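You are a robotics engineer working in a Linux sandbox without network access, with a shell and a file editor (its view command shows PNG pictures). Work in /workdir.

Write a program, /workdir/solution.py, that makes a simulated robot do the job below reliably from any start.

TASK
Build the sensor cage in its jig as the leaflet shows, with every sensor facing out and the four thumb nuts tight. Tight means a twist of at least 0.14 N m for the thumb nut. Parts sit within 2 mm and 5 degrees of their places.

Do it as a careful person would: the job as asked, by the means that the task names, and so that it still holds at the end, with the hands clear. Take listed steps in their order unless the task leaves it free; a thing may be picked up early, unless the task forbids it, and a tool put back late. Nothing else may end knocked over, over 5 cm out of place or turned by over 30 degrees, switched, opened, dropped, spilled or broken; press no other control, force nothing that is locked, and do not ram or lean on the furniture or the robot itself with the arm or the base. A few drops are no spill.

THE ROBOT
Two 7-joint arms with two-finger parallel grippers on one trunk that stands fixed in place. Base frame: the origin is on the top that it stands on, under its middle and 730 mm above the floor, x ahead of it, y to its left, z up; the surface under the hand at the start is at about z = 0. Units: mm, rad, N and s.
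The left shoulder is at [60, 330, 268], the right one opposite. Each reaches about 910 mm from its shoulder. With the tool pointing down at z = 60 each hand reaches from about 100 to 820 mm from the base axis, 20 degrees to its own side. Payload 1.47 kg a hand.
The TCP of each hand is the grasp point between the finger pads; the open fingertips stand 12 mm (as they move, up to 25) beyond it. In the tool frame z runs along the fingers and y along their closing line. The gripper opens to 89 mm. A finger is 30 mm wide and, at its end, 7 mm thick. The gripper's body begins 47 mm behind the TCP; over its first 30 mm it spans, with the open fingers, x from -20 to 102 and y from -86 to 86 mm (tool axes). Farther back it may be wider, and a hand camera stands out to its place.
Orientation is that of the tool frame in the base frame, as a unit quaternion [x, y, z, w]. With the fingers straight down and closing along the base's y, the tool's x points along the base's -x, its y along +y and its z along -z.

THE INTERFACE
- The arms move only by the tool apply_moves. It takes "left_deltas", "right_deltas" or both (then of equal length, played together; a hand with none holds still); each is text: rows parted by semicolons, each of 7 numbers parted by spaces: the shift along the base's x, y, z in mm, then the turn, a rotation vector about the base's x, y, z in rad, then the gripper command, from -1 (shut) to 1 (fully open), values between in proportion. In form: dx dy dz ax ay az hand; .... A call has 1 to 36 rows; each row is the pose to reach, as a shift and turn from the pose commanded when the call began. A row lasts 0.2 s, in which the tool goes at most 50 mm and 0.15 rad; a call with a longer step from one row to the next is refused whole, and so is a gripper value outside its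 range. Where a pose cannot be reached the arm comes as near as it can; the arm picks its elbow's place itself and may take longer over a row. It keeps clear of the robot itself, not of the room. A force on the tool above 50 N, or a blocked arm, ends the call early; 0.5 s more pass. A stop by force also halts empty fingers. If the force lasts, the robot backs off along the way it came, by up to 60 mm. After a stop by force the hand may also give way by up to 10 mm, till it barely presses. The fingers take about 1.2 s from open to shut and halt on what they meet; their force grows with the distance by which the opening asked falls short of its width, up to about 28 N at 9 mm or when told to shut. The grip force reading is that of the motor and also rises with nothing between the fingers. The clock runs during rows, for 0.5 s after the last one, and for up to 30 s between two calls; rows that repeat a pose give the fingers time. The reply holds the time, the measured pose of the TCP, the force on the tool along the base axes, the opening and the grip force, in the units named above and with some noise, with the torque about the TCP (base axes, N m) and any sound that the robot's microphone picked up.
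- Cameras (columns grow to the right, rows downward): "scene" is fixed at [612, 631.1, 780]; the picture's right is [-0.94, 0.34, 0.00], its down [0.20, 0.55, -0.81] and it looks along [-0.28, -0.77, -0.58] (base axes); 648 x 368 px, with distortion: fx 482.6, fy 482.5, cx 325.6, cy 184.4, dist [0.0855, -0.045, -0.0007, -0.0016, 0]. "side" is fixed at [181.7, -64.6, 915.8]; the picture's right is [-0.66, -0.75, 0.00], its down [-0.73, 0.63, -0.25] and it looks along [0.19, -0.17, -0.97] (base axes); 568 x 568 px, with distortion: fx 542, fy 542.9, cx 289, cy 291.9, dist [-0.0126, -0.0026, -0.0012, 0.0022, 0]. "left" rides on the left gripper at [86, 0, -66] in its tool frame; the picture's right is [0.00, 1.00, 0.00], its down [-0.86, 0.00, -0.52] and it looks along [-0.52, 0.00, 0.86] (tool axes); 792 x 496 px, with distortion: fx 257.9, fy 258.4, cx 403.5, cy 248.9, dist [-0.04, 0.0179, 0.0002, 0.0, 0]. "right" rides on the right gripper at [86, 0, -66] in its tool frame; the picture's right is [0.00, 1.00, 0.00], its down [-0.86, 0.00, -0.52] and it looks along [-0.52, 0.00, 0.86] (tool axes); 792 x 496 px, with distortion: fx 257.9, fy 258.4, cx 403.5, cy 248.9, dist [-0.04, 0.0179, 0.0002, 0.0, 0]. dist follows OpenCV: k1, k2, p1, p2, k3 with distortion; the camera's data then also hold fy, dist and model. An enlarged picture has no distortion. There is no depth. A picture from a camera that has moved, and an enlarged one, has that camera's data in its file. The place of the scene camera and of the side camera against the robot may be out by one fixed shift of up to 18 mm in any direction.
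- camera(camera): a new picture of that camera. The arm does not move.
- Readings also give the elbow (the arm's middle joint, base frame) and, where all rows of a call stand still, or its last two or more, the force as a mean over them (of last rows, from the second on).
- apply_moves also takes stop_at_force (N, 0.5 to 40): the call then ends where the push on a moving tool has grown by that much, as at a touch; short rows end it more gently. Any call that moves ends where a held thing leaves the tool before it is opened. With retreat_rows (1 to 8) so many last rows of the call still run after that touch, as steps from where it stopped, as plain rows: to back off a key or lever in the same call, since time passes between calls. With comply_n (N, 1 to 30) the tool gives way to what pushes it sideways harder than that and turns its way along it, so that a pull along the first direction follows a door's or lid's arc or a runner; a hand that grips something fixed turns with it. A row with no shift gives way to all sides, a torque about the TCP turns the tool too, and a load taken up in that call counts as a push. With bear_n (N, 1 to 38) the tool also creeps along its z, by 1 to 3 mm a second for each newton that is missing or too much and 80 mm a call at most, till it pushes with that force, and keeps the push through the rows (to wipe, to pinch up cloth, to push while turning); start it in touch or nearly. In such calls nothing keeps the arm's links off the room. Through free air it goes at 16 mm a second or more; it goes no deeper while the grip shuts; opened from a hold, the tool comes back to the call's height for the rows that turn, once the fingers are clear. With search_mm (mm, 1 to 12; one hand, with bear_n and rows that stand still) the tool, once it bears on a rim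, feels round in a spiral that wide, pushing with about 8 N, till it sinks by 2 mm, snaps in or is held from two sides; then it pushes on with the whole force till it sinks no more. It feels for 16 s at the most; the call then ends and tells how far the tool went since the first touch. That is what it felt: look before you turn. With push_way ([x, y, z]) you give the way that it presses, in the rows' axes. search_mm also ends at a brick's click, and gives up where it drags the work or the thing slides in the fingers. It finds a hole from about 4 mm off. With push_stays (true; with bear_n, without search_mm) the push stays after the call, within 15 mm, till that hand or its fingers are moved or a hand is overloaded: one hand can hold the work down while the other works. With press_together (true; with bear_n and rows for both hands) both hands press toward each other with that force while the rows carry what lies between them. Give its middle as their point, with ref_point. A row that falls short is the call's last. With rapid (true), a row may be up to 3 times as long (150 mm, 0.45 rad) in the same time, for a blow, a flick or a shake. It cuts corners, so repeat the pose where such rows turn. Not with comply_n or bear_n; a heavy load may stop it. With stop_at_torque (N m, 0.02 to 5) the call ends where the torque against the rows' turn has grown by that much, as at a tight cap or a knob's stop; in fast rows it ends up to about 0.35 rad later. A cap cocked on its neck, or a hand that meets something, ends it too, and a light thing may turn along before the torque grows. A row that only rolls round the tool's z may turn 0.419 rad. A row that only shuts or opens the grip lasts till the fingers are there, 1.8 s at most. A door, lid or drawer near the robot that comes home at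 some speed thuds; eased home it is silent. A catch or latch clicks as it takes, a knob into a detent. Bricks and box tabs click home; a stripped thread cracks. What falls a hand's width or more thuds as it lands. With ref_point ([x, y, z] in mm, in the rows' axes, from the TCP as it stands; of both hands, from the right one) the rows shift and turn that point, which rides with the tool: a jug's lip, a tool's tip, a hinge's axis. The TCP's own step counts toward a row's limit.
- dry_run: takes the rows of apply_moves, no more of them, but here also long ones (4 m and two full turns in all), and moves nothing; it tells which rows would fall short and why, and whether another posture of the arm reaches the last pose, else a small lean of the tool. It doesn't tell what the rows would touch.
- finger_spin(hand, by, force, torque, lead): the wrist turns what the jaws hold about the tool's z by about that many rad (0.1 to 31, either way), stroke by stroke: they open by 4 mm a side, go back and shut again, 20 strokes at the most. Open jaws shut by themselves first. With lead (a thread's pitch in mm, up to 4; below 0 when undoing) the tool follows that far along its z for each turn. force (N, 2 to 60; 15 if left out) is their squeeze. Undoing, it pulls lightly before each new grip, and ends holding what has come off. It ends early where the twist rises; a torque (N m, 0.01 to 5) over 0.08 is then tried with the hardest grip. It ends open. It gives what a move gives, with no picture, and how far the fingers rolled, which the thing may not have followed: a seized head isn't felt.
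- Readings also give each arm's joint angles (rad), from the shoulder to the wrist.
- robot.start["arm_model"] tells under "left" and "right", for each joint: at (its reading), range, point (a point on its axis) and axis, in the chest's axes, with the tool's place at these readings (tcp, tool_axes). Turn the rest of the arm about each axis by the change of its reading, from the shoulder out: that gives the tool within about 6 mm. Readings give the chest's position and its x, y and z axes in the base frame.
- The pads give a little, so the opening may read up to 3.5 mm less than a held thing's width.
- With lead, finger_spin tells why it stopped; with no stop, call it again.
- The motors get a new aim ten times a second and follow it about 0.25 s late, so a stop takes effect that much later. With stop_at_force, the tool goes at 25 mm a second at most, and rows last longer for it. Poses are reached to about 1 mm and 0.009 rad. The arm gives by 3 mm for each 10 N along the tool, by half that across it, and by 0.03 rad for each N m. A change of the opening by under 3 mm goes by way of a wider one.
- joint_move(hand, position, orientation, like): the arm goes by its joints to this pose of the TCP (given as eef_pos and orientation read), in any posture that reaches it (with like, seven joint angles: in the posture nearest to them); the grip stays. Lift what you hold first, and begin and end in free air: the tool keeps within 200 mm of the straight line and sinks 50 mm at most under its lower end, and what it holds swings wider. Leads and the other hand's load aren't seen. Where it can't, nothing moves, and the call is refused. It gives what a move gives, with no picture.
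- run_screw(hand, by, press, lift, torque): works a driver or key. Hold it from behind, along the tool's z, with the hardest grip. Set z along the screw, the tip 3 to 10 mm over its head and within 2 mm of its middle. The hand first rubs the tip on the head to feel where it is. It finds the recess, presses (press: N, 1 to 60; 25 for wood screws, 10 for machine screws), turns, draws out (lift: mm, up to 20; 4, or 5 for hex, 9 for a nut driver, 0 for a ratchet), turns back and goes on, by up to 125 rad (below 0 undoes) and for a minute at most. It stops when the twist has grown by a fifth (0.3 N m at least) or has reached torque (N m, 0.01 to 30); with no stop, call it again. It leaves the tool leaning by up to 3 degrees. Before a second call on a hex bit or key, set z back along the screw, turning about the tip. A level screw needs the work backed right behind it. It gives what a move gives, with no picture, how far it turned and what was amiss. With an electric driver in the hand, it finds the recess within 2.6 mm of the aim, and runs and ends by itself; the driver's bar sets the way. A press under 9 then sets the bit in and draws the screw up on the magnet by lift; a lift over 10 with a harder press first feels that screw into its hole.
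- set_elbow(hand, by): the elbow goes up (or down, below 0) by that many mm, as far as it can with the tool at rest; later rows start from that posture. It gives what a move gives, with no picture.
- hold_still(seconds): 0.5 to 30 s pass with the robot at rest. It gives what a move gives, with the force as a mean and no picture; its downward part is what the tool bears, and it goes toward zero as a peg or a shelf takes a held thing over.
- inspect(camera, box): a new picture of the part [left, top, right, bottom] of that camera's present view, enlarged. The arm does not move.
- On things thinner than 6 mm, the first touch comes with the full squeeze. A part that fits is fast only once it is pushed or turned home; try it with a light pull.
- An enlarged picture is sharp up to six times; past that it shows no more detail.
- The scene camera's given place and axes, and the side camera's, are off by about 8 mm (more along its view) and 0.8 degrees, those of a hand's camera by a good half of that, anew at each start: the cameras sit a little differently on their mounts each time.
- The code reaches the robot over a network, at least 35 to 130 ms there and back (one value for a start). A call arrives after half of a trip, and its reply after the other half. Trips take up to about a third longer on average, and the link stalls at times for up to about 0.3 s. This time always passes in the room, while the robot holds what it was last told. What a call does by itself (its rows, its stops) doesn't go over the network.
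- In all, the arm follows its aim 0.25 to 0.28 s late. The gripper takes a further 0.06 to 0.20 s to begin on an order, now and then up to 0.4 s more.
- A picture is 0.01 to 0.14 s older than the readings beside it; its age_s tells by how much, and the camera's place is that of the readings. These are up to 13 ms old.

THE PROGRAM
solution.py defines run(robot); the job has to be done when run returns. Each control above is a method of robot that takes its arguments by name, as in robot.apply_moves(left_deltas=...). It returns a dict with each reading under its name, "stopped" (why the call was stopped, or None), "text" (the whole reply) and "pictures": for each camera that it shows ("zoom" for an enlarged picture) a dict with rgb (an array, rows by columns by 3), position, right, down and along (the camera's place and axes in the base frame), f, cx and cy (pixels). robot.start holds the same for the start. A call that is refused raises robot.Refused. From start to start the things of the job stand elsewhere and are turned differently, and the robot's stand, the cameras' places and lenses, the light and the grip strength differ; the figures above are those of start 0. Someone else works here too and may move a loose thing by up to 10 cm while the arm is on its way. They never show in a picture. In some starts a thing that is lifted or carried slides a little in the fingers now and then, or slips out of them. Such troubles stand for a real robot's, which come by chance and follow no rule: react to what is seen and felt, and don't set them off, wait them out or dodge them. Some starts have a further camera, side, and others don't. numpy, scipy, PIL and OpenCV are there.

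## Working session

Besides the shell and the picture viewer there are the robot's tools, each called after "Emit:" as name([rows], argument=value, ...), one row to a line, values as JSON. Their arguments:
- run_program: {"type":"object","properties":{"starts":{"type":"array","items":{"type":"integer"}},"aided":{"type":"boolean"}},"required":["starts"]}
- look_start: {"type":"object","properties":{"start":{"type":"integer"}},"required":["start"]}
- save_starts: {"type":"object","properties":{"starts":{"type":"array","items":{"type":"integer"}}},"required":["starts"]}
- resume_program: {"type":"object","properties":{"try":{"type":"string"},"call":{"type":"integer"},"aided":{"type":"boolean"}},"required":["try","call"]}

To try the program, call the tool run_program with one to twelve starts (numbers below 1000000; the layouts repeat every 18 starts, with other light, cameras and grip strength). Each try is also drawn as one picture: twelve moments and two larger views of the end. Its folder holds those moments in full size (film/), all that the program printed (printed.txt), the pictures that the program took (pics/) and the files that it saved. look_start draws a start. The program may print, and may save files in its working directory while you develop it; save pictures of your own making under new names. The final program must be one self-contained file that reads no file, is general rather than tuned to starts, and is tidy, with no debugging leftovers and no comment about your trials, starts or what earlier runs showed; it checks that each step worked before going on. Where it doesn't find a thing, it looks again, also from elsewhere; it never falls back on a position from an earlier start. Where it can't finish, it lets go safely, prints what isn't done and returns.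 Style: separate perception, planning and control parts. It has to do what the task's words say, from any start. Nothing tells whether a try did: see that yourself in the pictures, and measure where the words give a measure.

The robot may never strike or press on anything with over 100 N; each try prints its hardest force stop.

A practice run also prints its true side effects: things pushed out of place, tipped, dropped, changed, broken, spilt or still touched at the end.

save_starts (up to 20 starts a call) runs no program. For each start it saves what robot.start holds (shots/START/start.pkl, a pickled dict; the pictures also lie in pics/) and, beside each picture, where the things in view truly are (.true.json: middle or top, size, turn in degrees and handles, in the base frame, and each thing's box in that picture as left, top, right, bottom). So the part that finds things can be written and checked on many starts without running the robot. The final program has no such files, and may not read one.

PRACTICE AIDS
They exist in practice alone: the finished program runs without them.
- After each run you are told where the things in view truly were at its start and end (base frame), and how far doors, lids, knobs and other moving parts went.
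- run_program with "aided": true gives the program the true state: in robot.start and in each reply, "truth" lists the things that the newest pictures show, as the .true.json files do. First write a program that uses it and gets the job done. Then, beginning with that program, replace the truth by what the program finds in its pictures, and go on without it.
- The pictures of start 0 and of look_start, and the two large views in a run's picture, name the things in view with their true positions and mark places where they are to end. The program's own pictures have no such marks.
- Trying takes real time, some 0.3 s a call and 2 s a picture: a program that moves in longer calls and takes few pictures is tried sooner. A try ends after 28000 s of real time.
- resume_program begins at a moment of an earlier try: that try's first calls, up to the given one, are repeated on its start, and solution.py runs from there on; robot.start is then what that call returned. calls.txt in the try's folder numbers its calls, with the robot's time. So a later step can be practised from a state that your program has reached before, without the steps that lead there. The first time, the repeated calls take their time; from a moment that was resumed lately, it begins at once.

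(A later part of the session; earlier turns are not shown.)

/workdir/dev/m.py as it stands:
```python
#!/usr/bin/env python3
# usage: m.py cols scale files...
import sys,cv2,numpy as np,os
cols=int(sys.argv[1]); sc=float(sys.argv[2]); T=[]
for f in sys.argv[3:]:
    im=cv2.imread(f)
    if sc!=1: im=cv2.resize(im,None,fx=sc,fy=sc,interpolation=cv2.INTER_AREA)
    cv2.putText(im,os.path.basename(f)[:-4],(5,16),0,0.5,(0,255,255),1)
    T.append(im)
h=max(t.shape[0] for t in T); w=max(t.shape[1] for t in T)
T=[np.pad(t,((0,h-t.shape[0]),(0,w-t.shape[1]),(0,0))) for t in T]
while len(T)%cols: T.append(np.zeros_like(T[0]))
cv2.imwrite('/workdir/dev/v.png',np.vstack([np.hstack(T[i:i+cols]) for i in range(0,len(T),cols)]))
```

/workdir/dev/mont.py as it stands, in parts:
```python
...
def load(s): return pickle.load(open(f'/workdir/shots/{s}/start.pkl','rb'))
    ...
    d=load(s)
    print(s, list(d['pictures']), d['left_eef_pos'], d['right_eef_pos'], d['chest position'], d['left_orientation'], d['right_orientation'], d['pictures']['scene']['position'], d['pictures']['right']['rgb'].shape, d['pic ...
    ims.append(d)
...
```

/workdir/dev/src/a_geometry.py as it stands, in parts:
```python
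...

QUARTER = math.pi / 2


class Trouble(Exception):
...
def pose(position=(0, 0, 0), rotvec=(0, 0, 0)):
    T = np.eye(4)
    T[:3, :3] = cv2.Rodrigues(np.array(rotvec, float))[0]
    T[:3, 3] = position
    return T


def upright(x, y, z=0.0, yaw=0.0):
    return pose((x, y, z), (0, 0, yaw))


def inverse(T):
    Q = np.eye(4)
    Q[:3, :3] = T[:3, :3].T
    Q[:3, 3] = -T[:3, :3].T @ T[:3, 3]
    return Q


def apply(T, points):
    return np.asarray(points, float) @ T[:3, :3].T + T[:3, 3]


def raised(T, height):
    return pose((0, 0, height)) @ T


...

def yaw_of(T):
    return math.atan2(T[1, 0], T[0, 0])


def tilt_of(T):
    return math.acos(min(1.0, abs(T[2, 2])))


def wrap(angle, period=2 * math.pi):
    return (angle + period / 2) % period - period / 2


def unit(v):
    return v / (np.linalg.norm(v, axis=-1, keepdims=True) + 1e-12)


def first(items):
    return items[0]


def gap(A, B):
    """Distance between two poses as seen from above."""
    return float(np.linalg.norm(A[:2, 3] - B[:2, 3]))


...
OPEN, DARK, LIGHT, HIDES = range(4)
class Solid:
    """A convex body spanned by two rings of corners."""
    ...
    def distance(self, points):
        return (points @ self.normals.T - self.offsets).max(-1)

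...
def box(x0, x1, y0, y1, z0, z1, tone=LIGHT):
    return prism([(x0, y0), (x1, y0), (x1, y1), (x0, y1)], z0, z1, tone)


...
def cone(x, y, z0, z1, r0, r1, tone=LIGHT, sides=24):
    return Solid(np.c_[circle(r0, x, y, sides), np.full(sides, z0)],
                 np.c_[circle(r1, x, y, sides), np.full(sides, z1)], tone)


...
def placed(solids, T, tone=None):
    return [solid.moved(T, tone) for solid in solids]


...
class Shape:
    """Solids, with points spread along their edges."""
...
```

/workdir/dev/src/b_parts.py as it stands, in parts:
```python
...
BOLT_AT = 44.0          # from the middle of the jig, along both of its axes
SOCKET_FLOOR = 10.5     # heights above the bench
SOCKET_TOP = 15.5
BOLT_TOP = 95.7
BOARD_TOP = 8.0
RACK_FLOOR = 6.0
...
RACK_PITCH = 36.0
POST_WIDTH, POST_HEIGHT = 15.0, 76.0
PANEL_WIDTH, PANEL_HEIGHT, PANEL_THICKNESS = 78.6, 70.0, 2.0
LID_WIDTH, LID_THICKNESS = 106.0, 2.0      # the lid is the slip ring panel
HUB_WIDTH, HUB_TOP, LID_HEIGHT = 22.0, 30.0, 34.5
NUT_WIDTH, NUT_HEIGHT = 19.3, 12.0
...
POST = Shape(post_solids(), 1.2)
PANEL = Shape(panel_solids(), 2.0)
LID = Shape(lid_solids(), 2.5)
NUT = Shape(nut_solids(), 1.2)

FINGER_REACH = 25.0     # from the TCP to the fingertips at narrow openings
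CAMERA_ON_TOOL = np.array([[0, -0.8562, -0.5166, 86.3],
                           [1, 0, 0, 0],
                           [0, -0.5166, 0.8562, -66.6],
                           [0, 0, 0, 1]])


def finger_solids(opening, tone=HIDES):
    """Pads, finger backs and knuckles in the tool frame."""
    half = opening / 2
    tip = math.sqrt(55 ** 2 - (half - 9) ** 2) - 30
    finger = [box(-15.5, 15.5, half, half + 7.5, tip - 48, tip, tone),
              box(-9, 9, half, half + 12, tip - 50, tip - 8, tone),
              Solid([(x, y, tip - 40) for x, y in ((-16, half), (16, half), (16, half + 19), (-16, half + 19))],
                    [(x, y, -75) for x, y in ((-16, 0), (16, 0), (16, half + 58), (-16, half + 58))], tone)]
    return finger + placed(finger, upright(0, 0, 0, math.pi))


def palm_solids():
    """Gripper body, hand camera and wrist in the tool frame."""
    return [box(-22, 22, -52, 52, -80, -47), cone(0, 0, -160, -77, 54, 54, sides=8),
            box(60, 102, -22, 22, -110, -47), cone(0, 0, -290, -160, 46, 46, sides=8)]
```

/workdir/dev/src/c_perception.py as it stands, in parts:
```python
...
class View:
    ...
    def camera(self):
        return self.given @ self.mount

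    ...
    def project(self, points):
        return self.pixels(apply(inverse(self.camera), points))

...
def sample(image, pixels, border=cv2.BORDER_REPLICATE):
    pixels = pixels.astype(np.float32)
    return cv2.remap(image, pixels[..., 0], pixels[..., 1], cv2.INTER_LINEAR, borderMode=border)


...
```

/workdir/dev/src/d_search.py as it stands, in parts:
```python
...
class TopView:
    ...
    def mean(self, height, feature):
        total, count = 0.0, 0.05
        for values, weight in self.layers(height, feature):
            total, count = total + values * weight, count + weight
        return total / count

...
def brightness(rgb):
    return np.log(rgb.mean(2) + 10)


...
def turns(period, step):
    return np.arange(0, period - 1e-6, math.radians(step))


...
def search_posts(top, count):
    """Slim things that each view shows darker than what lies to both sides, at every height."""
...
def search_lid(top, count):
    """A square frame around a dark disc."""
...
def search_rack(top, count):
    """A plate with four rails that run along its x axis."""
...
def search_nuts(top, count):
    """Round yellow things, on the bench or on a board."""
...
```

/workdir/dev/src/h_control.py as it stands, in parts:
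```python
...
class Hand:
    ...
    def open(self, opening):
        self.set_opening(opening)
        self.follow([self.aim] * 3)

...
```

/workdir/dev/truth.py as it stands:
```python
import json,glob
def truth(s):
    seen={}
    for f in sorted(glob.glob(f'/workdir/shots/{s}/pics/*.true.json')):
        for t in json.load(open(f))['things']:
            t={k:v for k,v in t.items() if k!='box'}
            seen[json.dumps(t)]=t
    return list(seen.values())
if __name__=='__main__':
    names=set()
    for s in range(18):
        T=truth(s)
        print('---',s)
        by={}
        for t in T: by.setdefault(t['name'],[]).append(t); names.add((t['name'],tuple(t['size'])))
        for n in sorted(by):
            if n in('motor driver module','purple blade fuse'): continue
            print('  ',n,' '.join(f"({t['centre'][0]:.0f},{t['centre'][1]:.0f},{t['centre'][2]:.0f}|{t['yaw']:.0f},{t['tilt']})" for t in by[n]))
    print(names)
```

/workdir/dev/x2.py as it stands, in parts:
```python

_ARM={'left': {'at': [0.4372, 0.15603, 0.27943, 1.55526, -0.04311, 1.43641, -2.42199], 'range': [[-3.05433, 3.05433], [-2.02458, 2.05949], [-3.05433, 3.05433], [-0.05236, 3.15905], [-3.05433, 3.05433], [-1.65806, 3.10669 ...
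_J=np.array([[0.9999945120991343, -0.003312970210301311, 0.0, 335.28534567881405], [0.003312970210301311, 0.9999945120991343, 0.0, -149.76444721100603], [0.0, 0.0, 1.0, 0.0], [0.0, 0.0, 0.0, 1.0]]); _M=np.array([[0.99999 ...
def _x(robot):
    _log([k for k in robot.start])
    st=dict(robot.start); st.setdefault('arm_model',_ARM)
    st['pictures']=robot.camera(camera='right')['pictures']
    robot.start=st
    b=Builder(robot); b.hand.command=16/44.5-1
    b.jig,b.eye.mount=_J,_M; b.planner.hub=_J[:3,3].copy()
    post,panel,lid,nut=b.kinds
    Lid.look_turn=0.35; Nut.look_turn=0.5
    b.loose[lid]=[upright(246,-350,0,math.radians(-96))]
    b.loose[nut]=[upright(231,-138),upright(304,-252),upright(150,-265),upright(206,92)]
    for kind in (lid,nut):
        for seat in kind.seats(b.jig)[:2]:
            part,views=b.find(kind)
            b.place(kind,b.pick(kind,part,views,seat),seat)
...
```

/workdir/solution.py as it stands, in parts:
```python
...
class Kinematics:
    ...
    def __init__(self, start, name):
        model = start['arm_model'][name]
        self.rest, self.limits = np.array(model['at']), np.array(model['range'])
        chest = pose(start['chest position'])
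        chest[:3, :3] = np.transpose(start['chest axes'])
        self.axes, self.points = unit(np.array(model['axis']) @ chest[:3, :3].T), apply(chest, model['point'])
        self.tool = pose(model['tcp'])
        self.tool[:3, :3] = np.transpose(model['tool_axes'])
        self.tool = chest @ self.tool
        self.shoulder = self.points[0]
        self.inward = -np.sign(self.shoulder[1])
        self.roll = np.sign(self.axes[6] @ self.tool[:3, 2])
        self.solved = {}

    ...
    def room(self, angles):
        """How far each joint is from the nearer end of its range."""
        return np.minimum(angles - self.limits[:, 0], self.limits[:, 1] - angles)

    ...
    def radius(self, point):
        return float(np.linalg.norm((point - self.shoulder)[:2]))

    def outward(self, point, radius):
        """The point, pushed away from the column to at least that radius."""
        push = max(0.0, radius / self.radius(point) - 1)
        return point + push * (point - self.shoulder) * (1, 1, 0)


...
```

```bash
cd /workdir && python dev/m.py 2 0.75 runs/013_start104/fit030.jpg runs/013_start109/fit030.jpg runs/013_start110/fit074.jpg runs/013_start105/fit097.jpg; W=170 dev/lg 013_start110 336 346
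```

```text
336 585s apply place [378.4 -194.9 169.1] F [-0.9 0.2 -0.6] T [0.02 -0.01 -0.01] w 29.2 0.0 el -296 
 FIT 72 nut place [337] [378.32 -193.38 91.] yaw -0.4 up [-0.02 0.01] moved [-0.62 0.42 2.5] [-0.01 -0.02 -0.02] sup 0.80
338 589s joint find>examine>travel [444.8 -30.1 168.] F [0.2 1.1 1.] T [-0.01 0. -0.01] w 29.2 0.0 el -276 [0.62 0.13 0.04 2.07 -0.01 0.95 0.71] 
340 591s joint find>examine>travel [445.2 -30.3 167.9] F [-0.3 -0.2 0.4] T [-0.02 -0.05 -0.01] w 29.2 0.1 el -274 [0.67 0.13 -0.01 2.07 0. 0.95 1.75] 
 FIT 73 nut find>examine [339, 341] [443.98 -28.83 -0.13] yaw 0.0 up [0. -0.45] moved [-0.21 -0.69 -0.13] [0.45 0. 0.] sup 0.63
 PLAN 0.28 [443.98 -29.05 27.37] yaw -67.5 up [0. -0.45] [0.66 0.12 0. 2.08 0.01 0.94 1.83] [-0.05 -0.73 0.6 2.82 0.46 1.01 1.74] seat 2
342 594s joint pick>travel [444.2 -31.2 168.] F [-0.6 -0.5 0.5] T [0.01 0.03 0.04] w 29.2 0.0 el -276 [0.67 0.12 -0.01 2.08 0.01 0.94 1.83] 
343 596s apply pick [443. -29.7 66.4] F [-0.1 -0.1 0.2] T [-0.04 -0.02 0.] w 29.2 0.1 el -246 
 FIT 74 nut pick [344] [443.98 -28.83 -0.13] yaw 0.0 up [0. -0.45] moved [0. -0. -0.] [0. -0. 0.] sup 0.00
 TROUBLE pick the thumb nut is no longer there
345 598s apply [443.4 -28.5 66.5] F [-0.14 -0.11 -0.17] T [-0.03 0.01 -0.03] w 29.2 0.0 el -246 
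```

View /workdir/dev/v.png

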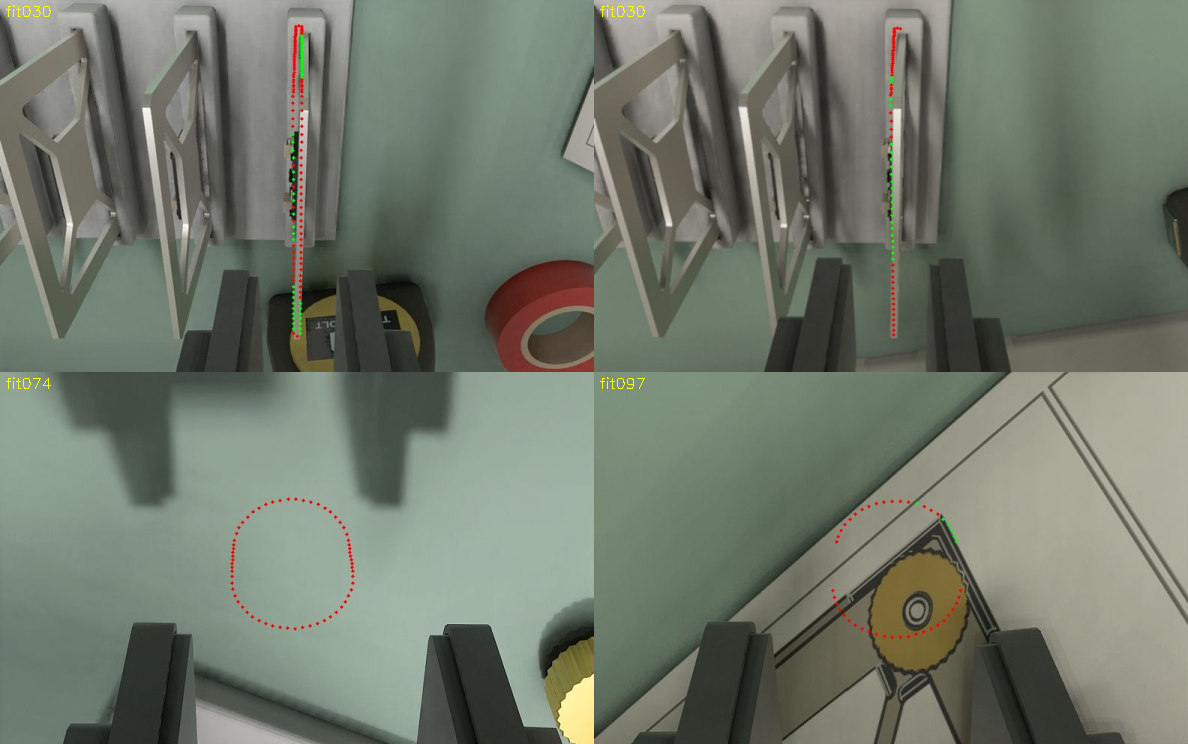

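```bash
cd /workdir/dev && cp -r src src_v1 && git init -q . 2>/dev/null; git add src dbg.py lib.py >/dev/null 2>&1; git -c user.name=x -c user.email=x@x commit -qm v1 2>/dev/null
cat > src/f_kinematics.py <<'E'
# ======================================================================================
# Planning: postures of the arm
# ======================================================================================

def tool_at(position, side):
    """Fingers down, with the camera towards the bearing `side`."""
    return upright(*position, side) @ pose(rotvec=(math.pi, 0, 0))


def about(axis, angles):
    return Rotation.from_euler(axis, angles[:, None]).as_matrix()


class Kinematics:
    """An arm whose joints, when it stands straight up, turn about z and y by turns."""

    def __init__(self, start, name):
        model = start['arm_model'][name]
        self.rest, self.limits = np.array(model['at']), np.array(model['range'])
        chest = pose(start['chest position'])
        chest[:3, :3] = np.transpose(start['chest axes'])
        self.axes, self.points = unit(np.array(model['axis']) @ chest[:3, :3].T), apply(chest, model['point'])
        self.tool = pose(model['tcp'])
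        self.tool[:3, :3] = np.transpose(model['tool_axes'])
        self.tool = chest @ self.tool
        tool, (self.shoulder, _, _, elbow, _, wrist, _) = self.forward(np.zeros(7))
        self.upper_arm, self.forearm, self.hand = elbow - self.shoulder, wrist - elbow, pose(-wrist) @ tool

    def forward(self, angles):
        """The tool's pose, and a point on each joint's axis."""
        T, points = np.eye(4), []
        for axis, point, turn in zip(self.axes, self.points, angles - self.rest):
            points.append(apply(T, point))
            T = T @ turn_about(point, axis * turn)
        return T @ self.tool, np.array(points)

    def postures(self, target):
        """Joint angles, elbows and wrists for a pose of the tool, in small steps of the last joint."""
        q7 = np.tile(np.linspace(*self.limits[6], 360), 2)
        hand = target[:3, :3] @ self.hand[:3, :3].T @ about('z', -q7)
        wrists = target[:3, 3] - hand @ self.hand[:3, 3]
        reach = np.einsum('nji,nj->ni', hand, wrists - self.shoulder)
        upper, fore = (complex(link[2], link[0]) for link in (self.upper_arm, self.forearm))
        in_hand = reach[:, 2] + 1j * reach[:, 0]
        with np.errstate(invalid='ignore'):
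            bend = np.arccos(((reach ** 2).sum(1) - abs(upper) ** 2 - abs(fore) ** 2) / (2 * abs(upper * fore)))
            q4 = np.angle(upper / fore) + bend
            in_forearm = upper * np.exp(-1j * q4) + fore
            q6 = wrap(np.repeat([1, -1], 360) * np.arccos(in_forearm.real / np.abs(in_hand)) - np.angle(in_hand))
            q5 = np.arctan2(-reach[:, 1] / in_forearm.imag, (in_hand * np.exp(1j * q6)).imag / in_forearm.imag)
        good = np.abs(q5) < 2
        if not good.any():
            return np.zeros((0, 7)), np.zeros((0, 3)), np.zeros((0, 3))
        q4, q5, q6, q7 = q4[good], q5[good], q6[good], q7[good]
        R = hand[good] @ about('y', -q6) @ about('z', -q5) @ about('y', -q4)
        sign = -np.sign(R[:, 2, 0])
        q1, q3 = np.arctan2(sign * R[:, 1, 2], sign * R[:, 0, 2]), np.arctan2(sign * R[:, 2, 1], -sign * R[:, 2, 0])
        q2 = sign * np.arccos(np.clip(R[:, 2, 2], -1, 1))
        return np.c_[q1, q2, q3, q4, q5, q6, q7], self.shoulder + R @ self.upper_arm, wrists[good]

    def room(self, angles):
        """How far each joint is from the nearer end of its range."""
        return np.minimum(angles - self.limits[:, 0], self.limits[:, 1] - angles)

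    def bearing(self, point):
        return math.atan2(point[1] - self.shoulder[1], point[0] - self.shoulder[0])

    def outward(self, point, radius):
        """The point, pushed away from the column to at least that radius."""
        reach = (point - self.shoulder) * (1, 1, 0)
        return point + reach * max(0.0, radius / np.linalg.norm(reach) - 1)


E
python - <<'E'
import re
p='/workdir/dev/src/a_geometry.py'; s=open(p).read()
s=s.replace('''def inverse(T):''','''def turn_about(point, rotvec):
    T = pose(rotvec=rotvec)
    T[:3, 3] = point - T[:3, :3] @ point
    return T


def inverse(T):''')
s=s.replace('''def yaw_of(T):''','''def aligning(a, b):
    """The least turn that takes the direction a to the direction b, as a rotation vector."""
    axis = np.cross(a, b)
    return unit(axis) * math.atan2(np.linalg.norm(axis), np.dot(a, b))


def yaw_of(T):''')
s=s.replace('''QUARTER = math.pi / 2
''','''QUARTER = math.pi / 2
X, Y, Z = np.eye(3)
''')
open(p,'w').write(s)
E
cat > t13.py <<'E'
from lib import *
st=pickle.load(open('/workdir/shots/0/start.pkl','rb')); K=Kinematics(st,'right')
for T in (tool_at((336,-150,168),0.5), tool_at((192,-306,115),0), tool_at((192,-394,115),0),tool_at((400,-150,30),0.3)@pose(rotvec=(0,1.0,0))):
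    t=time.time(); q,e,w=K.postures(T); dt=time.time()-t
    ok=K.room(q).min(1)>0
    err=[np.abs(K.forward(a)[0]-T).max() for a in q[ok]]; ee=[np.abs(K.forward(a)[1][3]-x).max() for a,x in zip(q[ok],e[ok])]
    print(len(q),ok.sum(),max(err),max(ee),dt)
    for a,x in list(zip(q[ok],e[ok]))[::max(1,ok.sum()//7)]: print('   ',a,x)
E
python t13.py
```

```text
367 135 0.1476489894321844 0.09272010094940697 0.002618074417114258
    [ 2.63 -1.29 -1.26  2.26  1.99 -1.63 -1.85] [ 325.69 -423.44  364.47]
    [-0.81 -1.19  1.13  2.52  1.    1.5  -0.76] [ -87.39 -106.03  397.36]
    [-0.44 -0.69  0.94  2.58  0.62  1.1  -0.43] [ -70.37 -221.95  512.8 ]
    [ 0.12 -0.45  0.44  2.61  0.23  0.95 -0.11] [ -26.   -317.6   552.67]
    [ 0.91 -0.43 -0.33  2.62 -0.16  0.94  0.21] [  26.8  -400.34  555.3 ]
    [ 1.52 -0.64 -0.88  2.59 -0.56  1.07  0.54] [  93.03 -479.81  523.07]
    [ 1.91 -1.08 -1.12  2.53 -0.94  1.41  0.86] [ 186.37 -548.93  425.21]
    [ 2.4  -1.95 -0.96  2.46 -1.34  2.24  1.18] [ 298.2  -489.84  188.17]
360 12 0.09687461912918138 0.06061113616584635 0.001995086669921875
    [-0.69 -2.01  0.9   3.14  0.91  2.01 -0.69] [-128.96 -120.47  172.83]
    [-0.67 -1.99  0.9   3.14  0.9   1.99 -0.67] [-134.76 -123.25  178.63]
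    [-0.65 -1.97  0.89  3.15  0.89  1.97 -0.66] [-140.41 -126.26  184.4 ]
    [-0.63 -1.95  0.88  3.15  0.88  1.95 -0.64] [-145.89 -129.48  190.14]
    [-0.61 -1.93  0.87  3.15  0.87  1.92 -0.62] [-151.21 -132.92  195.84]
    [-0.59 -1.91  0.86  3.16  0.85  1.9  -0.6 ] [-156.36 -136.55  201.47]
    [ 0.95 -1.91 -0.86  3.16 -0.85  1.9   0.96] [ -75.39 -586.92  202.29]
    [ 0.97 -1.93 -0.87  3.15 -0.86  1.92  0.98] [ -69.31 -588.55  196.66]
    [ 0.99 -1.95 -0.88  3.15 -0.87  1.94  1.  ] [ -63.14 -589.93  190.97]
    [ 1.01 -1.97 -0.89  3.15 -0.88  1.96  1.01] [ -56.88 -591.06  185.24]
    [ 1.03 -1.99 -0.9   3.14 -0.89  1.99  1.03] [ -50.55 -591.92  179.47]
    [ 1.05 -2.01 -0.9   3.14 -0.9   2.01  1.05] [ -44.15 -592.53  173.68]
360 38 0.1041628175752578 0.06553485964809624 0.0020744800567626953
    [-1.42 -2.01  0.96  3.1   0.98  2.03 -1.39] [ 62.29 -48.81 170.06]
    [-1.32 -1.9   0.93  3.12  0.93  1.91 -1.3 ] [ 30.   -40.68 204.34]
    [-1.22 -1.79  0.87  3.13  0.87  1.79 -1.22] [ -2.09 -40.43 237.26]
    [-1.13 -1.7   0.81  3.15  0.81  1.69 -1.13] [-32.71 -47.07 267.18]
    [ 0.19 -1.66 -0.78  3.15 -0.78  1.66  0.2 ] [-223.35 -420.89  277.77]
    [ 0.28 -1.75 -0.85  3.14 -0.85  1.75  0.28] [-211.92 -449.84  249.3 ]
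    [ 0.38 -1.85 -0.91  3.12 -0.91  1.86  0.37] [-194.35 -476.28  217.39]
    [ 0.48 -1.97 -0.95  3.11 -0.96  1.99  0.45] [-170.38 -498.62  183.41]
360 153 0.1854167396574269 0.08169980022285017 0.0020477771759033203
    [ 0.01  0.99  0.61  2.83  0.32 -1.66 -0.37] [ 328.11 -297.58  393.24]
    [ 0.42  0.83  0.25  2.85  0.35 -1.55 -0.01] [ 282.86 -216.08  429.15]
    [ 0.92  0.8  -0.18  2.88  0.33 -1.44  0.35] [ 217.5  -140.06  434.52]
    [ 1.36  0.92 -0.56  2.91  0.27 -1.35  0.71] [142.95 -81.41 409.21]
    [ 1.67  1.14 -0.81  2.93  0.16 -1.29  1.06] [ 70.89 -46.71 358.86]
    [ 1.89  1.39 -0.98  2.94  0.04 -1.26  1.42] [ 10.1  -37.39 291.06]
    [ 2.06  1.67 -1.08  2.93 -0.1  -1.27  1.78] [-33.71 -52.78 212.99]
    [ 2.21  1.98 -1.13  2.92 -0.22 -1.31  2.14] [-56.23 -91.95 131.99]
```

```bash
cd /workdir/dev && python - <<'E'
p='/workdir/dev/src/f_kinematics.py'; s=open(p).read()
s=s.replace("good = np.abs(q5) < 2\n","good = np.isfinite(q5)\n")
open(p,'w').write(s)
E
cat > t13.py <<'E'
from lib import *
st=pickle.load(open('/workdir/shots/0/start.pkl','rb')); K=Kinematics(st,'right')
for T in (tool_at((192,-306,115),0), tool_at((192,-394,115),0), tool_at((192,-306,168),0)):
    q,e,w=K.postures(T)
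    ok=(K.room(q).min(1)>0)&(q[:,4]>1.5)
    for a,x,y in list(zip(q[ok],e[ok],w[ok]))[::max(1,ok.sum()//8)]: print('   ',a,x,y)
    print()
for a,b in (([-0.11,-0.66,0.33,2.32,0.2,1.45,0],[1.2,-0.73,-0.62,2.86,2.65,-0.96,0]),([0.,-0.52,0,2.7,0,0.95,0],[1.2,-0.73,-0.62,2.8,2.65,-0.96,0])):
    for q in np.linspace(a,b,9):
        T,p=K.forward(q); print(T[:3,3],T[:3,2],p[5])
    print()
E
python t13.py
```

```text
    [ 0.39 -0.47 -0.14  2.84  3.05 -0.77 -2.82] [ -17.5  -369.33  552.67] [ 264.01 -281.76  361.8 ]
    [ 0.66 -0.5  -0.32  2.84  2.92 -0.79 -2.61] [  -7.12 -403.27  548.57] [ 257.6  -267.66  361.8 ]
    [ 0.91 -0.56 -0.48  2.86  2.8  -0.83 -2.41] [   7.3  -437.52  540.5 ] [ 248.46 -255.16  361.8 ]
    [ 1.13 -0.65 -0.61  2.88  2.67 -0.88 -2.2 ] [  26.78 -472.29  527.31] [ 236.98 -244.76  361.8 ]
    [ 1.33 -0.76 -0.72  2.9   2.55 -0.95 -2.  ] [  52.74 -507.18  507.06] [ 223.62 -236.91  361.8 ]
    [ 1.52 -0.91 -0.8   2.93  2.44 -1.06 -1.8 ] [  86.87 -540.55  476.69] [ 208.95 -231.94  361.8 ]
    [ 1.69 -1.1  -0.87  2.97  2.33 -1.21 -1.59] [ 130.27 -568.28  432.01] [ 193.58 -230.04  361.8 ]
    [ 1.87 -1.33 -0.93  3.    2.23 -1.41 -1.39] [ 181.27 -582.41  369.04] [ 178.14 -231.29  361.8 ]
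    [ 2.04 -1.6  -0.97  3.04  2.17 -1.66 -1.18] [ 231.69 -572.34  288.92] [ 163.28 -235.65  361.8 ]

    [ 0.33 -0.52 -0.54  2.82  2.78 -0.81 -3.04] [ -32.34 -390.09  544.5 ] [ 267.58 -386.16  361.8 ]
    [ 0.52 -0.6  -0.65  2.84  2.67 -0.86 -2.87] [ -37.14 -422.18  533.82] [ 265.16 -373.47  361.8 ]
    [ 0.69 -0.69 -0.75  2.86  2.57 -0.92 -2.7 ] [ -38.83 -457.22  518.29] [ 260.62 -361.38  361.8 ]
    [ 0.84 -0.81 -0.82  2.88  2.46 -1.   -2.53] [ -36.18 -495.33  496.07] [ 254.1  -350.23  361.8 ]
    [ 0.99 -0.95 -0.89  2.91  2.36 -1.11 -2.36] [ -27.31 -535.8   464.54] [ 245.79 -340.34  361.8 ]
    [ 1.13 -1.13 -0.94  2.94  2.26 -1.26 -2.19] [  -9.81 -575.99  420.43] [ 235.93 -332.01  361.8 ]
    [ 1.27 -1.35 -0.99  2.97  2.18 -1.44 -2.02] [  18.57 -609.75  361.02] [ 224.79 -325.46  361.8 ]
    [-0.23 -0.42 -0.16  2.8   3.05 -0.76  2.83] [ -11.68 -321.59  556.76] [ 264.38 -417.14  361.8 ]
    [ 0.02 -0.45 -0.33  2.8   2.94 -0.77  3.  ] [ -21.54 -348.53  553.65] [ 267.25 -404.54  361.8 ]

    [ 0.41 -0.59 -0.14  2.75  3.05 -0.98 -2.8 ] [ -47.75 -384.    540.15] [ 263.59 -280.54  414.8 ]
    [ 0.66 -0.62 -0.28  2.75  2.95 -1.   -2.61] [ -34.47 -421.17  535.13] [ 257.6  -267.66  414.8 ]
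    [ 0.89 -0.68 -0.41  2.76  2.84 -1.03 -2.42] [ -16.19 -457.32  526.03] [ 249.32 -256.13  414.8 ]
    [ 1.1  -0.76 -0.52  2.78  2.75 -1.08 -2.24] [   7.62 -491.9   512.22] [ 239.03 -246.33  414.8 ]
    [ 1.3  -0.86 -0.61  2.8   2.65 -1.15 -2.05] [  37.58 -523.83  492.79] [ 227.11 -238.62  414.8 ]
    [ 1.49 -0.97 -0.67  2.82  2.57 -1.23 -1.86] [  74.07 -551.2   466.69] [ 213.95 -233.26  414.8 ]
    [ 1.66 -1.11 -0.72  2.85  2.49 -1.34 -1.68] [ 116.74 -571.15  433.05] [ 200.03 -230.45  414.8 ]
    [ 1.83 -1.27 -0.75  2.88  2.43 -1.47 -1.49] [ 163.79 -580.03  391.83] [ 185.83 -230.27  414.8 ]
    [ 2.   -1.44 -0.75  2.91  2.39 -1.61 -1.3 ] [ 211.42 -574.59  344.67] [ 171.84 -232.74  414.8 ]

[ 343.37 -226.82  320.3 ] [ 0.01 -0.   -1.  ] [ 266.21 -236.63  566.54]
[ 382.73 -149.85  346.76] [ 0.2   0.38 -0.9 ] [ 259.58 -247.08  551.86]
[ 418.35 -113.45  392.11] [ 0.37  0.64 -0.67] [ 255.83 -255.49  533.87]
[ 452.62 -123.65  421.33] [ 0.55  0.71 -0.44] [ 254.03 -261.05  512.8 ]
[ 477.66 -166.11  406.56] [ 0.71  0.63 -0.32] [ 253.05 -263.25  489.02]
[ 475.32 -217.2   342.01] [ 0.8   0.45 -0.4 ] [ 251.62 -261.98  463.  ]
[ 426.81 -258.49  248.58] [ 0.73  0.28 -0.63] [ 248.46 -257.5   435.33]
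[ 326.93 -285.24  165.15] [ 0.45  0.13 -0.88] [ 242.41 -250.53  406.68]
[ 193.67 -304.42  130.23] [ 0.01  0.01 -1.  ] [ 232.61 -242.12  377.79]

[ 364.12 -329.99  170.01] [ 0.01 -0.   -1.  ] [ 285.27 -329.94  415.91]
[ 416.28 -263.71  204.85] [ 0.26  0.27 -0.93] [ 279.66 -317.53  417.26]
[ 456.53 -232.68  250.23] [ 0.48  0.43 -0.77] [ 274.07 -306.06  417.58]
[ 481.01 -235.99  282.38] [ 0.65  0.46 -0.61] [ 268.65 -295.29  416.79]
[ 485.19 -260.89  284.67] [ 0.76  0.37 -0.54] [ 263.48 -284.94  414.88]
[ 462.92 -289.23  254.6 ] [ 0.77  0.24 -0.59] [ 258.56 -274.72  411.8 ]
[ 408.71 -306.06  205.21] [ 0.66  0.13 -0.74] [ 253.79 -264.37  407.55]
[ 322.45 -306.13  160.23] [ 0.42  0.06 -0.91] [ 248.97 -253.64  402.16]
[ 214.   -294.85  144.55] [ 0.05  0.04 -1.  ] [ 243.82 -242.36  395.63]
```

```bash
cd /workdir/dev && ls src && python - <<'E'
p='src/b_parts.py'; s=open(p).read()
a=s.index('FINGER_REACH = 25.0'); 
s=s[:a]+'''FINGER_REACH = 25.0     # from the TCP to the fingertips at narrow openings
PAD_WIDTH = 31.0
CAMERA_ON_TOOL = np.array([[0, -0.8562, -0.5166, 86.3],
                           [1, 0, 0, 0],
                           [0, -0.5166, 0.8562, -66.6],
                           [0, 0, 0, 1]])


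def finger_reach(opening):
    return math.sqrt(55 ** 2 - (opening / 2 - 9) ** 2) - 30


def finger_solids(opening, tone=HIDES):
    """Pads, finger backs and knuckles in the tool frame."""
    half, tip = opening / 2, finger_reach(opening)
    finger = [box(-PAD_WIDTH / 2, PAD_WIDTH / 2, half, half + 7.5, tip - 48, tip, tone),
              box(-9, 9, half, half + 12, tip - 50, tip - 8, tone),
              Solid([(x, y, tip - 40) for x, y in ((-16, half), (16, half), (16, half + 19), (-16, half + 19))],
                    [(x, y, -75) for x, y in ((-16, 0), (16, 0), (16, 66), (-16, 66))], tone)]
    return finger + placed(finger, upright(0, 0, 0, math.pi))


def palm_solids():
    """Gripper body, hand camera and flange in the tool frame."""
    return [box(-22, 22, -52, 52, -80, -47), cone(0, 0, -160, -77, 54, 54, sides=8),
            box(60, 102, -22, 22, -110, -47), box(-64, -30, -25, 25, -126, -86),
            cone(0, 0, -290, -160, 46, 46, sides=8)]


'''
open(p,'w').write(s)
E
cat > src/e_kinds.py <<'E'
# ======================================================================================
# The kinds of parts: how each is recognised, where it is held and where it belongs
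# ======================================================================================

class Pinch(NamedTuple):
    """A place to hold a part, in its own frame."""
    point: np.ndarray
    closing: np.ndarray
    width: float
    opening: float
    depth: float            # how far past the point the fingertips go, the floor permitting
    floor: float = 2.0      # how near they may come to what the part rests on
    cost: float = 0.0


def all_round(point, *sizes):
    return [Pinch(point, upright(0, 0, 0, yaw)[:3, 0], *sizes) for yaw in turns(math.pi, 22.5)]


def corners(jig, height):
    return [jig @ upright(0, 0, 0, k * QUARTER) @ upright(BOLT_AT, BOLT_AT, height) for k in range(4)]


def is_upright(part):
    return part[2, 2] > math.cos(0.1)


class Kind:
    look_turn = 0.7     # the camera swings this far to both sides of a part to locate it
    slack = 12          # how far a guess may be off
    spread = (3, 3, 4, 0.02, 0.02, 0.1)
    stances = (Z,)      # the directions that point up when a part is set aside

    def bounds(self, part, margin=0.0):
        points = self.shape.points
        low, high = points.min(0) - margin, points.max(0) + margin
        return apply(part, list(itertools.product(*zip(low, high))))

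    def middle(self, part):
        return self.bounds(part).mean(0)

    def variants(self, guess):
        return [guess]

    def seatings(self, seat):
        return [seat @ upright(0, 0, 0, k * QUARTER) for k in range(4)]

    def rests(self, spot):
        """Poses in which the part can be set down there."""
        for up in self.stances:
            stance = pose(rotvec=aligning(up, Z)) @ pose(-self.middle(np.eye(4)))
            stance = raised(stance, -apply(stance, self.shape.points)[:, 2].min())
            yield from (spot @ upright(0, 0, 0, yaw) @ stance for yaw in turns(2 * math.pi, 45))


class Post(Kind):
    name, shape = 'corner post', POST
    entry = BOLT_TOP - SOCKET_FLOOR
    stand_in = [box(-7.4, 7.4, -7.4, 7.4, 0, POST_HEIGHT, DARK)]
    pinches = [Pinch(height * Z, closing, POST_WIDTH, 28, 15) for height in (45, 61) for closing in (X, Y)]
    stances = (Z, X, Y, -X, -Y)

    def guesses(self, top):
        return [upright(x, y, BOARD_TOP) for score, x, y, _ in search_posts(top, 8) if score > 0.25]

    def variants(self, guess):
        return [guess @ upright(0, 0, 0, yaw) for yaw in turns(QUARTER, 15)]

    def seats(self, jig):
        return corners(jig, SOCKET_FLOOR)


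class Panel(Kind):
    """Once its sensor has been found, a panel's y axis points to that side."""

    name, shape = 'sensor panel', PANEL
    look_turn = 1.1
    spread = (2, 2, 1, 0.04, 0.01, 0.04)
    entry = SOCKET_FLOOR + POST_HEIGHT - SOCKET_TOP
    stand_in = [box(-39.3, 39.3, -1, 1, 0, PANEL_HEIGHT, HIDES)]
    pinches = ([Pinch(np.array((x, 0, z)), Y, PANEL_THICKNESS, 16, 8.5)
                for x, z in ((0, 61.5), (0, 8.5), (-30.8, 35), (30.8, 35))]
               + [Pinch(48 * Z, X, PANEL_WIDTH, 87, 5, -1.5, 6), Pinch(35 * Z, Z, PANEL_HEIGHT, 82, 5, -1.5, 6)])
    stances = (Y, -Y, *(unit(a + b) for a in (Y, -Y) for b in (X, -X, -Z)))

    def guesses(self, top):
        _, x, y, yaw = search_rack(top, 1)[0]
        return [upright(x, y, RACK_FLOOR, yaw) @ upright(0, (k - 1.5) * RACK_PITCH) for k in range(4)]

    def variants(self, guess):
        return [guess @ pose(rotvec=(tilt, 0, yaw)) for tilt in (-0.035, 0, 0.035) for yaw in (-0.03, 0.03)]

    def seats(self, jig):
        return [jig @ upright(0, 0, 0, k * QUARTER) @ upright(0, BOLT_AT, SOCKET_TOP) for k in range(4)]

    def seatings(self, seat):
        return [seat]


class Lid(Kind):
    name, shape = 'slip ring panel', LID
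    slack = 8
    spread = (3, 3, 2, 0.02, 0.02, 0.05)
    entry = BOLT_TOP - SOCKET_FLOOR - POST_HEIGHT
    stand_in = [box(-53, 53, -53, 53, 0, LID_THICKNESS, HIDES), cone(0, 0, 2, LID_HEIGHT, 11, 11, HIDES, 8)]
    pinches = all_round(19 * Z, HUB_WIDTH, 38, 11)

    def guesses(self, top):
        return [upright(x, y, 0, yaw) for score, x, y, yaw in search_lid(top, 2) if score > 0.15]

    def variants(self, guess):
        return [guess @ upright(0, 0, 0, yaw) for yaw in (-0.04, 0, 0.04)]

    def seats(self, jig):
        return [raised(jig, SOCKET_FLOOR + POST_HEIGHT)]


class Nut(Kind):
    name, shape = 'thumb nut', NUT
    slack = 7
    spread = (3, 3, 4, 0.06, 0.06, 0)
    entry = BOLT_TOP - SOCKET_FLOOR - POST_HEIGHT - LID_THICKNESS
    stand_in = [cone(0, 0, 0, NUT_HEIGHT, 9.6, 9.6, HIDES, 8)]
    pinches = all_round(7.5 * Z, NUT_WIDTH, 29, 5)
    stances = (Z, X, Y, -X, -Y, unit(1e-6 * X - Z))

    def guesses(self, top):
        return [upright(x, y) for score, x, y, _ in search_nuts(top, 8) if score > 0.25]

    def variants(self, guess):
        return [upright(*guess[:2, 3], foot) for foot in (0, BOARD_TOP)]

    def seats(self, jig):
        return corners(jig, SOCKET_FLOOR + POST_HEIGHT + LID_THICKNESS)

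    def seatings(self, seat):
        return [seat @ upright(0, 0, 0, yaw) for yaw in turns(2 * math.pi, 22.5)]


def sensor_evidence(views, panel):
    """Above zero where the middle of the panel's +y face is more speckled than that of the other."""
    x, z = np.meshgrid(np.arange(-11, 11, 0.3), np.arange(-6, 6, 0.6) + PANEL_HEIGHT / 2)
    total = 0.0
    for view in views:
        face = np.sign(apply(inverse(panel), view.camera[:3, 3])[1])
        points = apply(panel, np.dstack([x, np.full(x.shape, 2.0 * face), z]))
        patch = brightness(sample(view.rgb, view.project(points)).astype(np.float32))
        total += face * np.abs(patch - cv2.blur(patch, (15, 1))).mean()
    return total


E
cat > src/g_planner.py <<'E'
# ======================================================================================
# Planning: ways of the hand
# ======================================================================================

PALM = Shape(palm_solids(), 12).points
NO_LOAD = np.zeros((0, 3))
WRIST_RADIUS = 80.0
STROKE = 1.6            # how far the hand turns in one stroke on a nut


@functools.lru_cache(None)
def finger_points(opening):
    return Shape(finger_solids(opening, LIGHT), 5).points


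def drawn_back(tool, distance):
    return tool @ pose((0, 0, -distance))


def crowding(clearance, berth):
    """The cost of coming nearer to something than `berth`; infinite at a touch."""
    return np.where(clearance < 0.5, math.inf, 3 * np.clip(1 - clearance / berth, 0, 1) ** 2)


class Space:
    """Keeps the arm off known things, and its bulk from the room beyond the work."""

    def __init__(self, kinematics):
        self.arm = kinematics
        self.own_body = [cone(*kinematics.shoulder[:2], 0, 330, 62, 62, sides=16), cone(0, 0, 0, 500, 45, 45, sides=12)]
        self.middle = kinematics.shoulder * (1, 1, 0) + (280, 100, 0)
        self.things, self.failed = [], []

    @property
    def hub(self):
        """A place where the wrist has room to turn all round."""
        return self.arm.outward(self.middle, 300)

    @property
    def top(self):
        return max([BOLT_TOP] + [solid.edges[..., 2].max() for solid in self.things])

    def over(self, tool, load=NO_LOAD):
        """The pose raised straight up till hand and load clear all things."""
        hand = apply(tool, np.vstack([PALM, finger_points(30)]))[:, 2].min() - 45
        return raised(tool, max(0.0, self.top - apply(tool, load)[:, 2].min(initial=hand + 22) + 22))

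    def beyond(self, points):
        """How far the points lie past the middle of the work, ahead and to the arm's own side."""
        return np.linalg.norm(np.clip((points - self.middle) * (1, -1, 0), 0, None), axis=-1)

    def near(self, points, margin):
        centre = points.mean(0)
        reach = np.linalg.norm(points - centre, axis=1).max() + margin
        return [solid for solid in self.things if np.linalg.norm(solid.centre - centre) < reach + solid.radius]

    def risk(self, tool, opening=30):
        """The cost of having the hand at this pose."""
        palm, fingers = apply(tool, PALM), apply(tool, finger_points(opening))
        cost = (max(0, self.beyond(palm).max() - 230) / 50) ** 2 + crowding(palm[:, 2].min() - 8, 25)
        cost += crowding(min(solid.distance(palm).min() for solid in self.own_body), 40) + crowding(fingers[:, 2].min() + 4, 1)
        cost += crowding(min([solid.distance(palm).min() - 3 for solid in self.near(palm, 18)], default=99), 15)
        cost += crowding(min([solid.distance(fingers).min() for solid in self.near(fingers, 6)], default=99), 6)
        return cost + sum(8 for other in self.failed if np.abs((inverse(other) @ tool - np.eye(4)) * (1, 1, 1, 0.01)).max() < 0.15)

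    def strains(self, tool):
        """The postures for this pose of the tool, and how awkward each is."""
        angles, elbows, wrists = self.arm.postures(tool)
        room = self.arm.room(angles)
        good = (room.min(1) > 0.02) & (angles[:, 4] > -2)
        angles, elbows, wrists, room = angles[good], elbows[good], wrists[good], room[good]
        inside = elbows[:, 1] - self.arm.shoulder[1]
        cost = (((inside - np.clip(inside, min(10, self.middle[1] - self.arm.shoulder[1] - 100), 110)) / 45) ** 2
                + 0.7 * angles[:, 2] ** 2 + 0.7 * angles[:, 4] ** 2 + 40 * np.clip(-0.95 - angles[:, 1], 0, None) ** 2
                + 40 * np.sum(np.clip(0.25 - room, 0, None) ** 2, 1) + 3 * np.clip(0.5 - room[:, 6], 0, None)
                + (np.clip(self.beyond(wrists) + WRIST_RADIUS - 260, 0, None) / 30) ** 2
                + crowding(wrists[:, 2] - WRIST_RADIUS - 10, 40))
        if len(wrists) and wrists[:, 2].min() < self.top + WRIST_RADIUS + 20:
            for solid in self.things:
                cost += crowding(solid.distance(wrists) - WRIST_RADIUS, 20)
        return angles, cost

    def visit(self, poses, start):
        """(cost, first joint angles) for going through the poses in one posture, coming from `start`."""
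        angles, cost = self.strains(poses[0])
        for tool in poses[1:]:
            later, strain = self.strains(tool)
            if not len(later) or not len(angles):
                return math.inf, None
            jump = np.abs(angles[:, None, :6] - later[:, :6]).max(2)
            jump = np.maximum(jump, np.abs(angles[:, None, 6] - later[:, 6]) / 2.5)
            cost = np.maximum(cost, (strain + jump ** 2 + np.where(jump > 1.1, math.inf, 0)).min(1))
        cost = cost + 0.15 * np.abs(angles[:, 6] - start[6]) + 0.5 * np.abs(angles[:, 4] - start[4])
        return (cost.min(), angles[cost.argmin()]) if cost.min(initial=math.inf) < 40 else (math.inf, None)

    def is_clear(self, postures, load):
        """Whether the way by the joints keeps as clear of everything as its ends do."""
        body, measures = np.vstack([PALM, finger_points(30)[::5], load]), []
        for start, end in zip(postures, postures[1:]):
            for angles in np.linspace(start, end, 12):
                tool, joints = self.arm.forward(angles)
                points = apply(tool, body)
                measures.append((280 - max(self.beyond(points).max(), self.beyond(joints[5]) + WRIST_RADIUS),
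                                 min(solid.distance(points).min() for solid in self.own_body) - 25,
                                 points[:, 2].min() - self.top - 20))
        return bool((np.min(measures, 0) > np.minimum(np.minimum(measures[0], measures[-1]), 0) - 5).all())

    def routes(self, start, goal, load):
        """Lists of postures to go through on the way, the shortest first. Detours lead towards the hub."""
        hub = self.visit([tool_at(self.hub + 230 * Z, self.arm.bearing(self.hub))], np.zeros(7))[1]
        for shares in ((0, 0), (0.4, 0), (0, 0.4), (0.4, 0.4), (1, 0), (0, 1), (1, 1)):
            route = [np.r_[(end + share * (hub - end))[:6], end[6]] for end, share in zip((start, goal), shares) if share]
            if len(route) == sum(shares) == 2 or self.is_clear([start, *route, goal], load):
                yield route

    def looks(self, tool, start, best_turn):
        """Two (pose, joint angles) with the camera swung to either side of where it is at this pose."""
        chosen = []
        for sign in (-1, 1):
            options = []
            for turn in (0.35, 0.7, 1.1, 1.5, 2.0):
                look = self.over(tool @ upright(0, 0, 0, sign * turn))
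                cost, angles = self.visit([look], start)
                options.append((cost + self.risk(look) + 2 * (turn - best_turn) ** 2, look, angles))
            chosen.append(min(options, key=first))
        return [(look, angles) for cost, look, angles in chosen if cost < math.inf]


# ======================================================================================
# Planning: where to take hold of a part, and where to take it
# ======================================================================================

class Pickup(NamedTuple):
    cost: float
    tool: np.ndarray = None
    pinch: Pinch = None
    angles: np.ndarray = None


class Delivery(NamedTuple):
    cost: float
    part: np.ndarray = None     # the pose in which the part is to end
    seat: int = None            # the number of its seat, or None if it is only set aside
    short: float = 0.0          # how far above that pose the fingers have to let go
    angles: np.ndarray = None


LEANS = (0.0, 0.3, -0.3, 0.55, -0.55, 0.8, -0.8, -1.05)     # above zero: towards the camera
BACK_OFF = 35.0
REGRASP_COST = 7.0


def grasps(kind, part):
    """Ways to take hold of the part from above, as they would be with nothing else around."""
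    floor = apply(part, kind.shape.points)[:, 2].min()
    highest = max(apply(part, pinch.point)[2] for pinch in kind.pinches)
    for pinch in kind.pinches:
        point, closing = apply(part, pinch.point), part[:3, :3] @ pinch.closing
        down = unit(closing * closing[2] - Z)
        if down[2] > -0.35 or point[2] < highest - 30:
            continue
        depth = min(pinch.depth, (point[2] - floor - pinch.floor - abs(closing[2]) * (pinch.opening / 2 + 4)) / -down[2])
        for across, lean in itertools.product((closing, -closing), LEANS if depth > 0 else ()):
            frame = np.vstack([np.c_[np.cross(across, down), across, down, point], (0, 0, 0, 1)])
            sin, cos = abs(math.sin(lean)), math.cos(lean)
            from_corner = min(PAD_WIDTH / 2, depth / (sin + cos)) if lean else PAD_WIDTH / 2
            on_pad = np.array((np.sign(lean) * (PAD_WIDTH / 2 - from_corner), 0,
                               finger_reach(pinch.width) - (depth - from_corner * sin) / cos))
            cost = pinch.cost + 4 * abs(lean) + 6 * abs(closing[2]) + (highest - point[2]) / 6
            yield Pickup(cost, frame @ pose(rotvec=(0, -lean, 0)) @ pose(-on_pad), pinch)


class Planner:
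    """Brings a part to a seat, or first sets it aside in a pose from which that is easier."""

    def __init__(self, space, kind, seats, spots):
        self.space, self.kind = space, kind
        self.seats = [Delivery(0, seating, number) for number, seat in seats.items() for seating in kind.seatings(seat)]
        self.rests = [Delivery(REGRASP_COST + cost, rest) for cost, spot in spots for rest in kind.rests(spot)]
        self.onward_costs = {}

    def pickups(self, part, start):
        """The pickups that work, roughly the best first."""
        space, own = self.space, placed(self.kind.stand_in, part)
        for grasp in sorted(grasps(self.kind, part), key=first):
            body = apply(grasp.tool, np.vstack([PALM, finger_points(grasp.pinch.opening)]))
            cost = space.risk(grasp.tool, grasp.pinch.opening) + crowding(min(solid.distance(body).min() for solid in own), 1)
            if cost < math.inf:
                effort, angles = space.visit([space.over(drawn_back(grasp.tool, BACK_OFF)), grasp.tool], start)
                if angles is not None:
                    yield grasp.cost, grasp._replace(cost=grasp.cost + cost + effort, angles=angles)

    def easiest(self, part, start):
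        best = Pickup(math.inf)
        for least, pickup in self.pickups(part, start):
            if least > best.cost:
                break
            best = min(best, pickup, key=first)
        return best

    def delivery(self, part, tool, pinch, start, limit=math.inf, look_ahead=True):
        """The best place for a part held like this, if there is one that costs less than the limit."""
        space, best, hold = self.space, Delivery(limit), inverse(tool) @ part
        load = self.kind.bounds(hold)
        for target in self.seats + self.rests:
            goal, settled = target.part @ inverse(hold), is_upright(target.part)
            cost = target.cost + gap(goal, tool) / 200 + 3 * math.acos(np.clip(-goal[2, 2], -1, 1))
            if cost > best.cost or goal[2, 2] > -0.4 or not (settled or look_ahead):
                continue
            short, poses = 0.0, [goal]
            if target.seat is not None and isinstance(self.kind, Nut):
                poses.append(goal @ upright(0, 0, 0, STROKE))
                cost += math.inf if tilt_of(goal) > 0.08 else 0
            elif target.seat is not None and pinch.width == PANEL_WIDTH:
                short = BOLT_TOP + 5 - apply(goal, finger_points(pinch.opening))[:, 2].min()
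                poses = [raised(goal, short)]
                cost += math.inf if short > self.kind.entry - 20 else 0
            for tool_pose in poses:
                cost += space.risk(tool_pose, pinch.opening) / len(poses) if cost < best.cost else 0
            if cost < best.cost:
                effort, angles = space.visit([space.over(goal, load), *poses], start)
                cost += effort
                cost += self.onward(target.part, angles) if cost < best.cost and not settled else 0
                if cost < best.cost:
                    best = target._replace(cost=cost, short=short, angles=angles)
        return best

    def onward(self, part, start):
        """What it will cost to go on from a pose that is not upright."""
        key = part.tobytes()
        if key not in self.onward_costs:
            self.onward_costs[key] = self.plan(part, start, 30, False)[0]
        return self.onward_costs[key]

    def plan(self, part, start, limit=math.inf, look_ahead=True):
        """(cost, pickup) of the best way to go on with this part; the pickup is None if there is none."""
        best = (limit, None)
        for least, pickup in self.pickups(part, start):
            if least > best[0] - 1:
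                break
            delivery = self.delivery(part, pickup.tool, pickup.pinch, pickup.angles, best[0] - pickup.cost, look_ahead)
            if delivery.part is not None:
                best = pickup.cost + delivery.cost, pickup
        return best


E
```

```text
a_geometry.py
b_parts.py
c_perception.py
d_search.py
e_kinds.py
f_kinematics.py
g_planner.py
h_control.py
i_task.py
```

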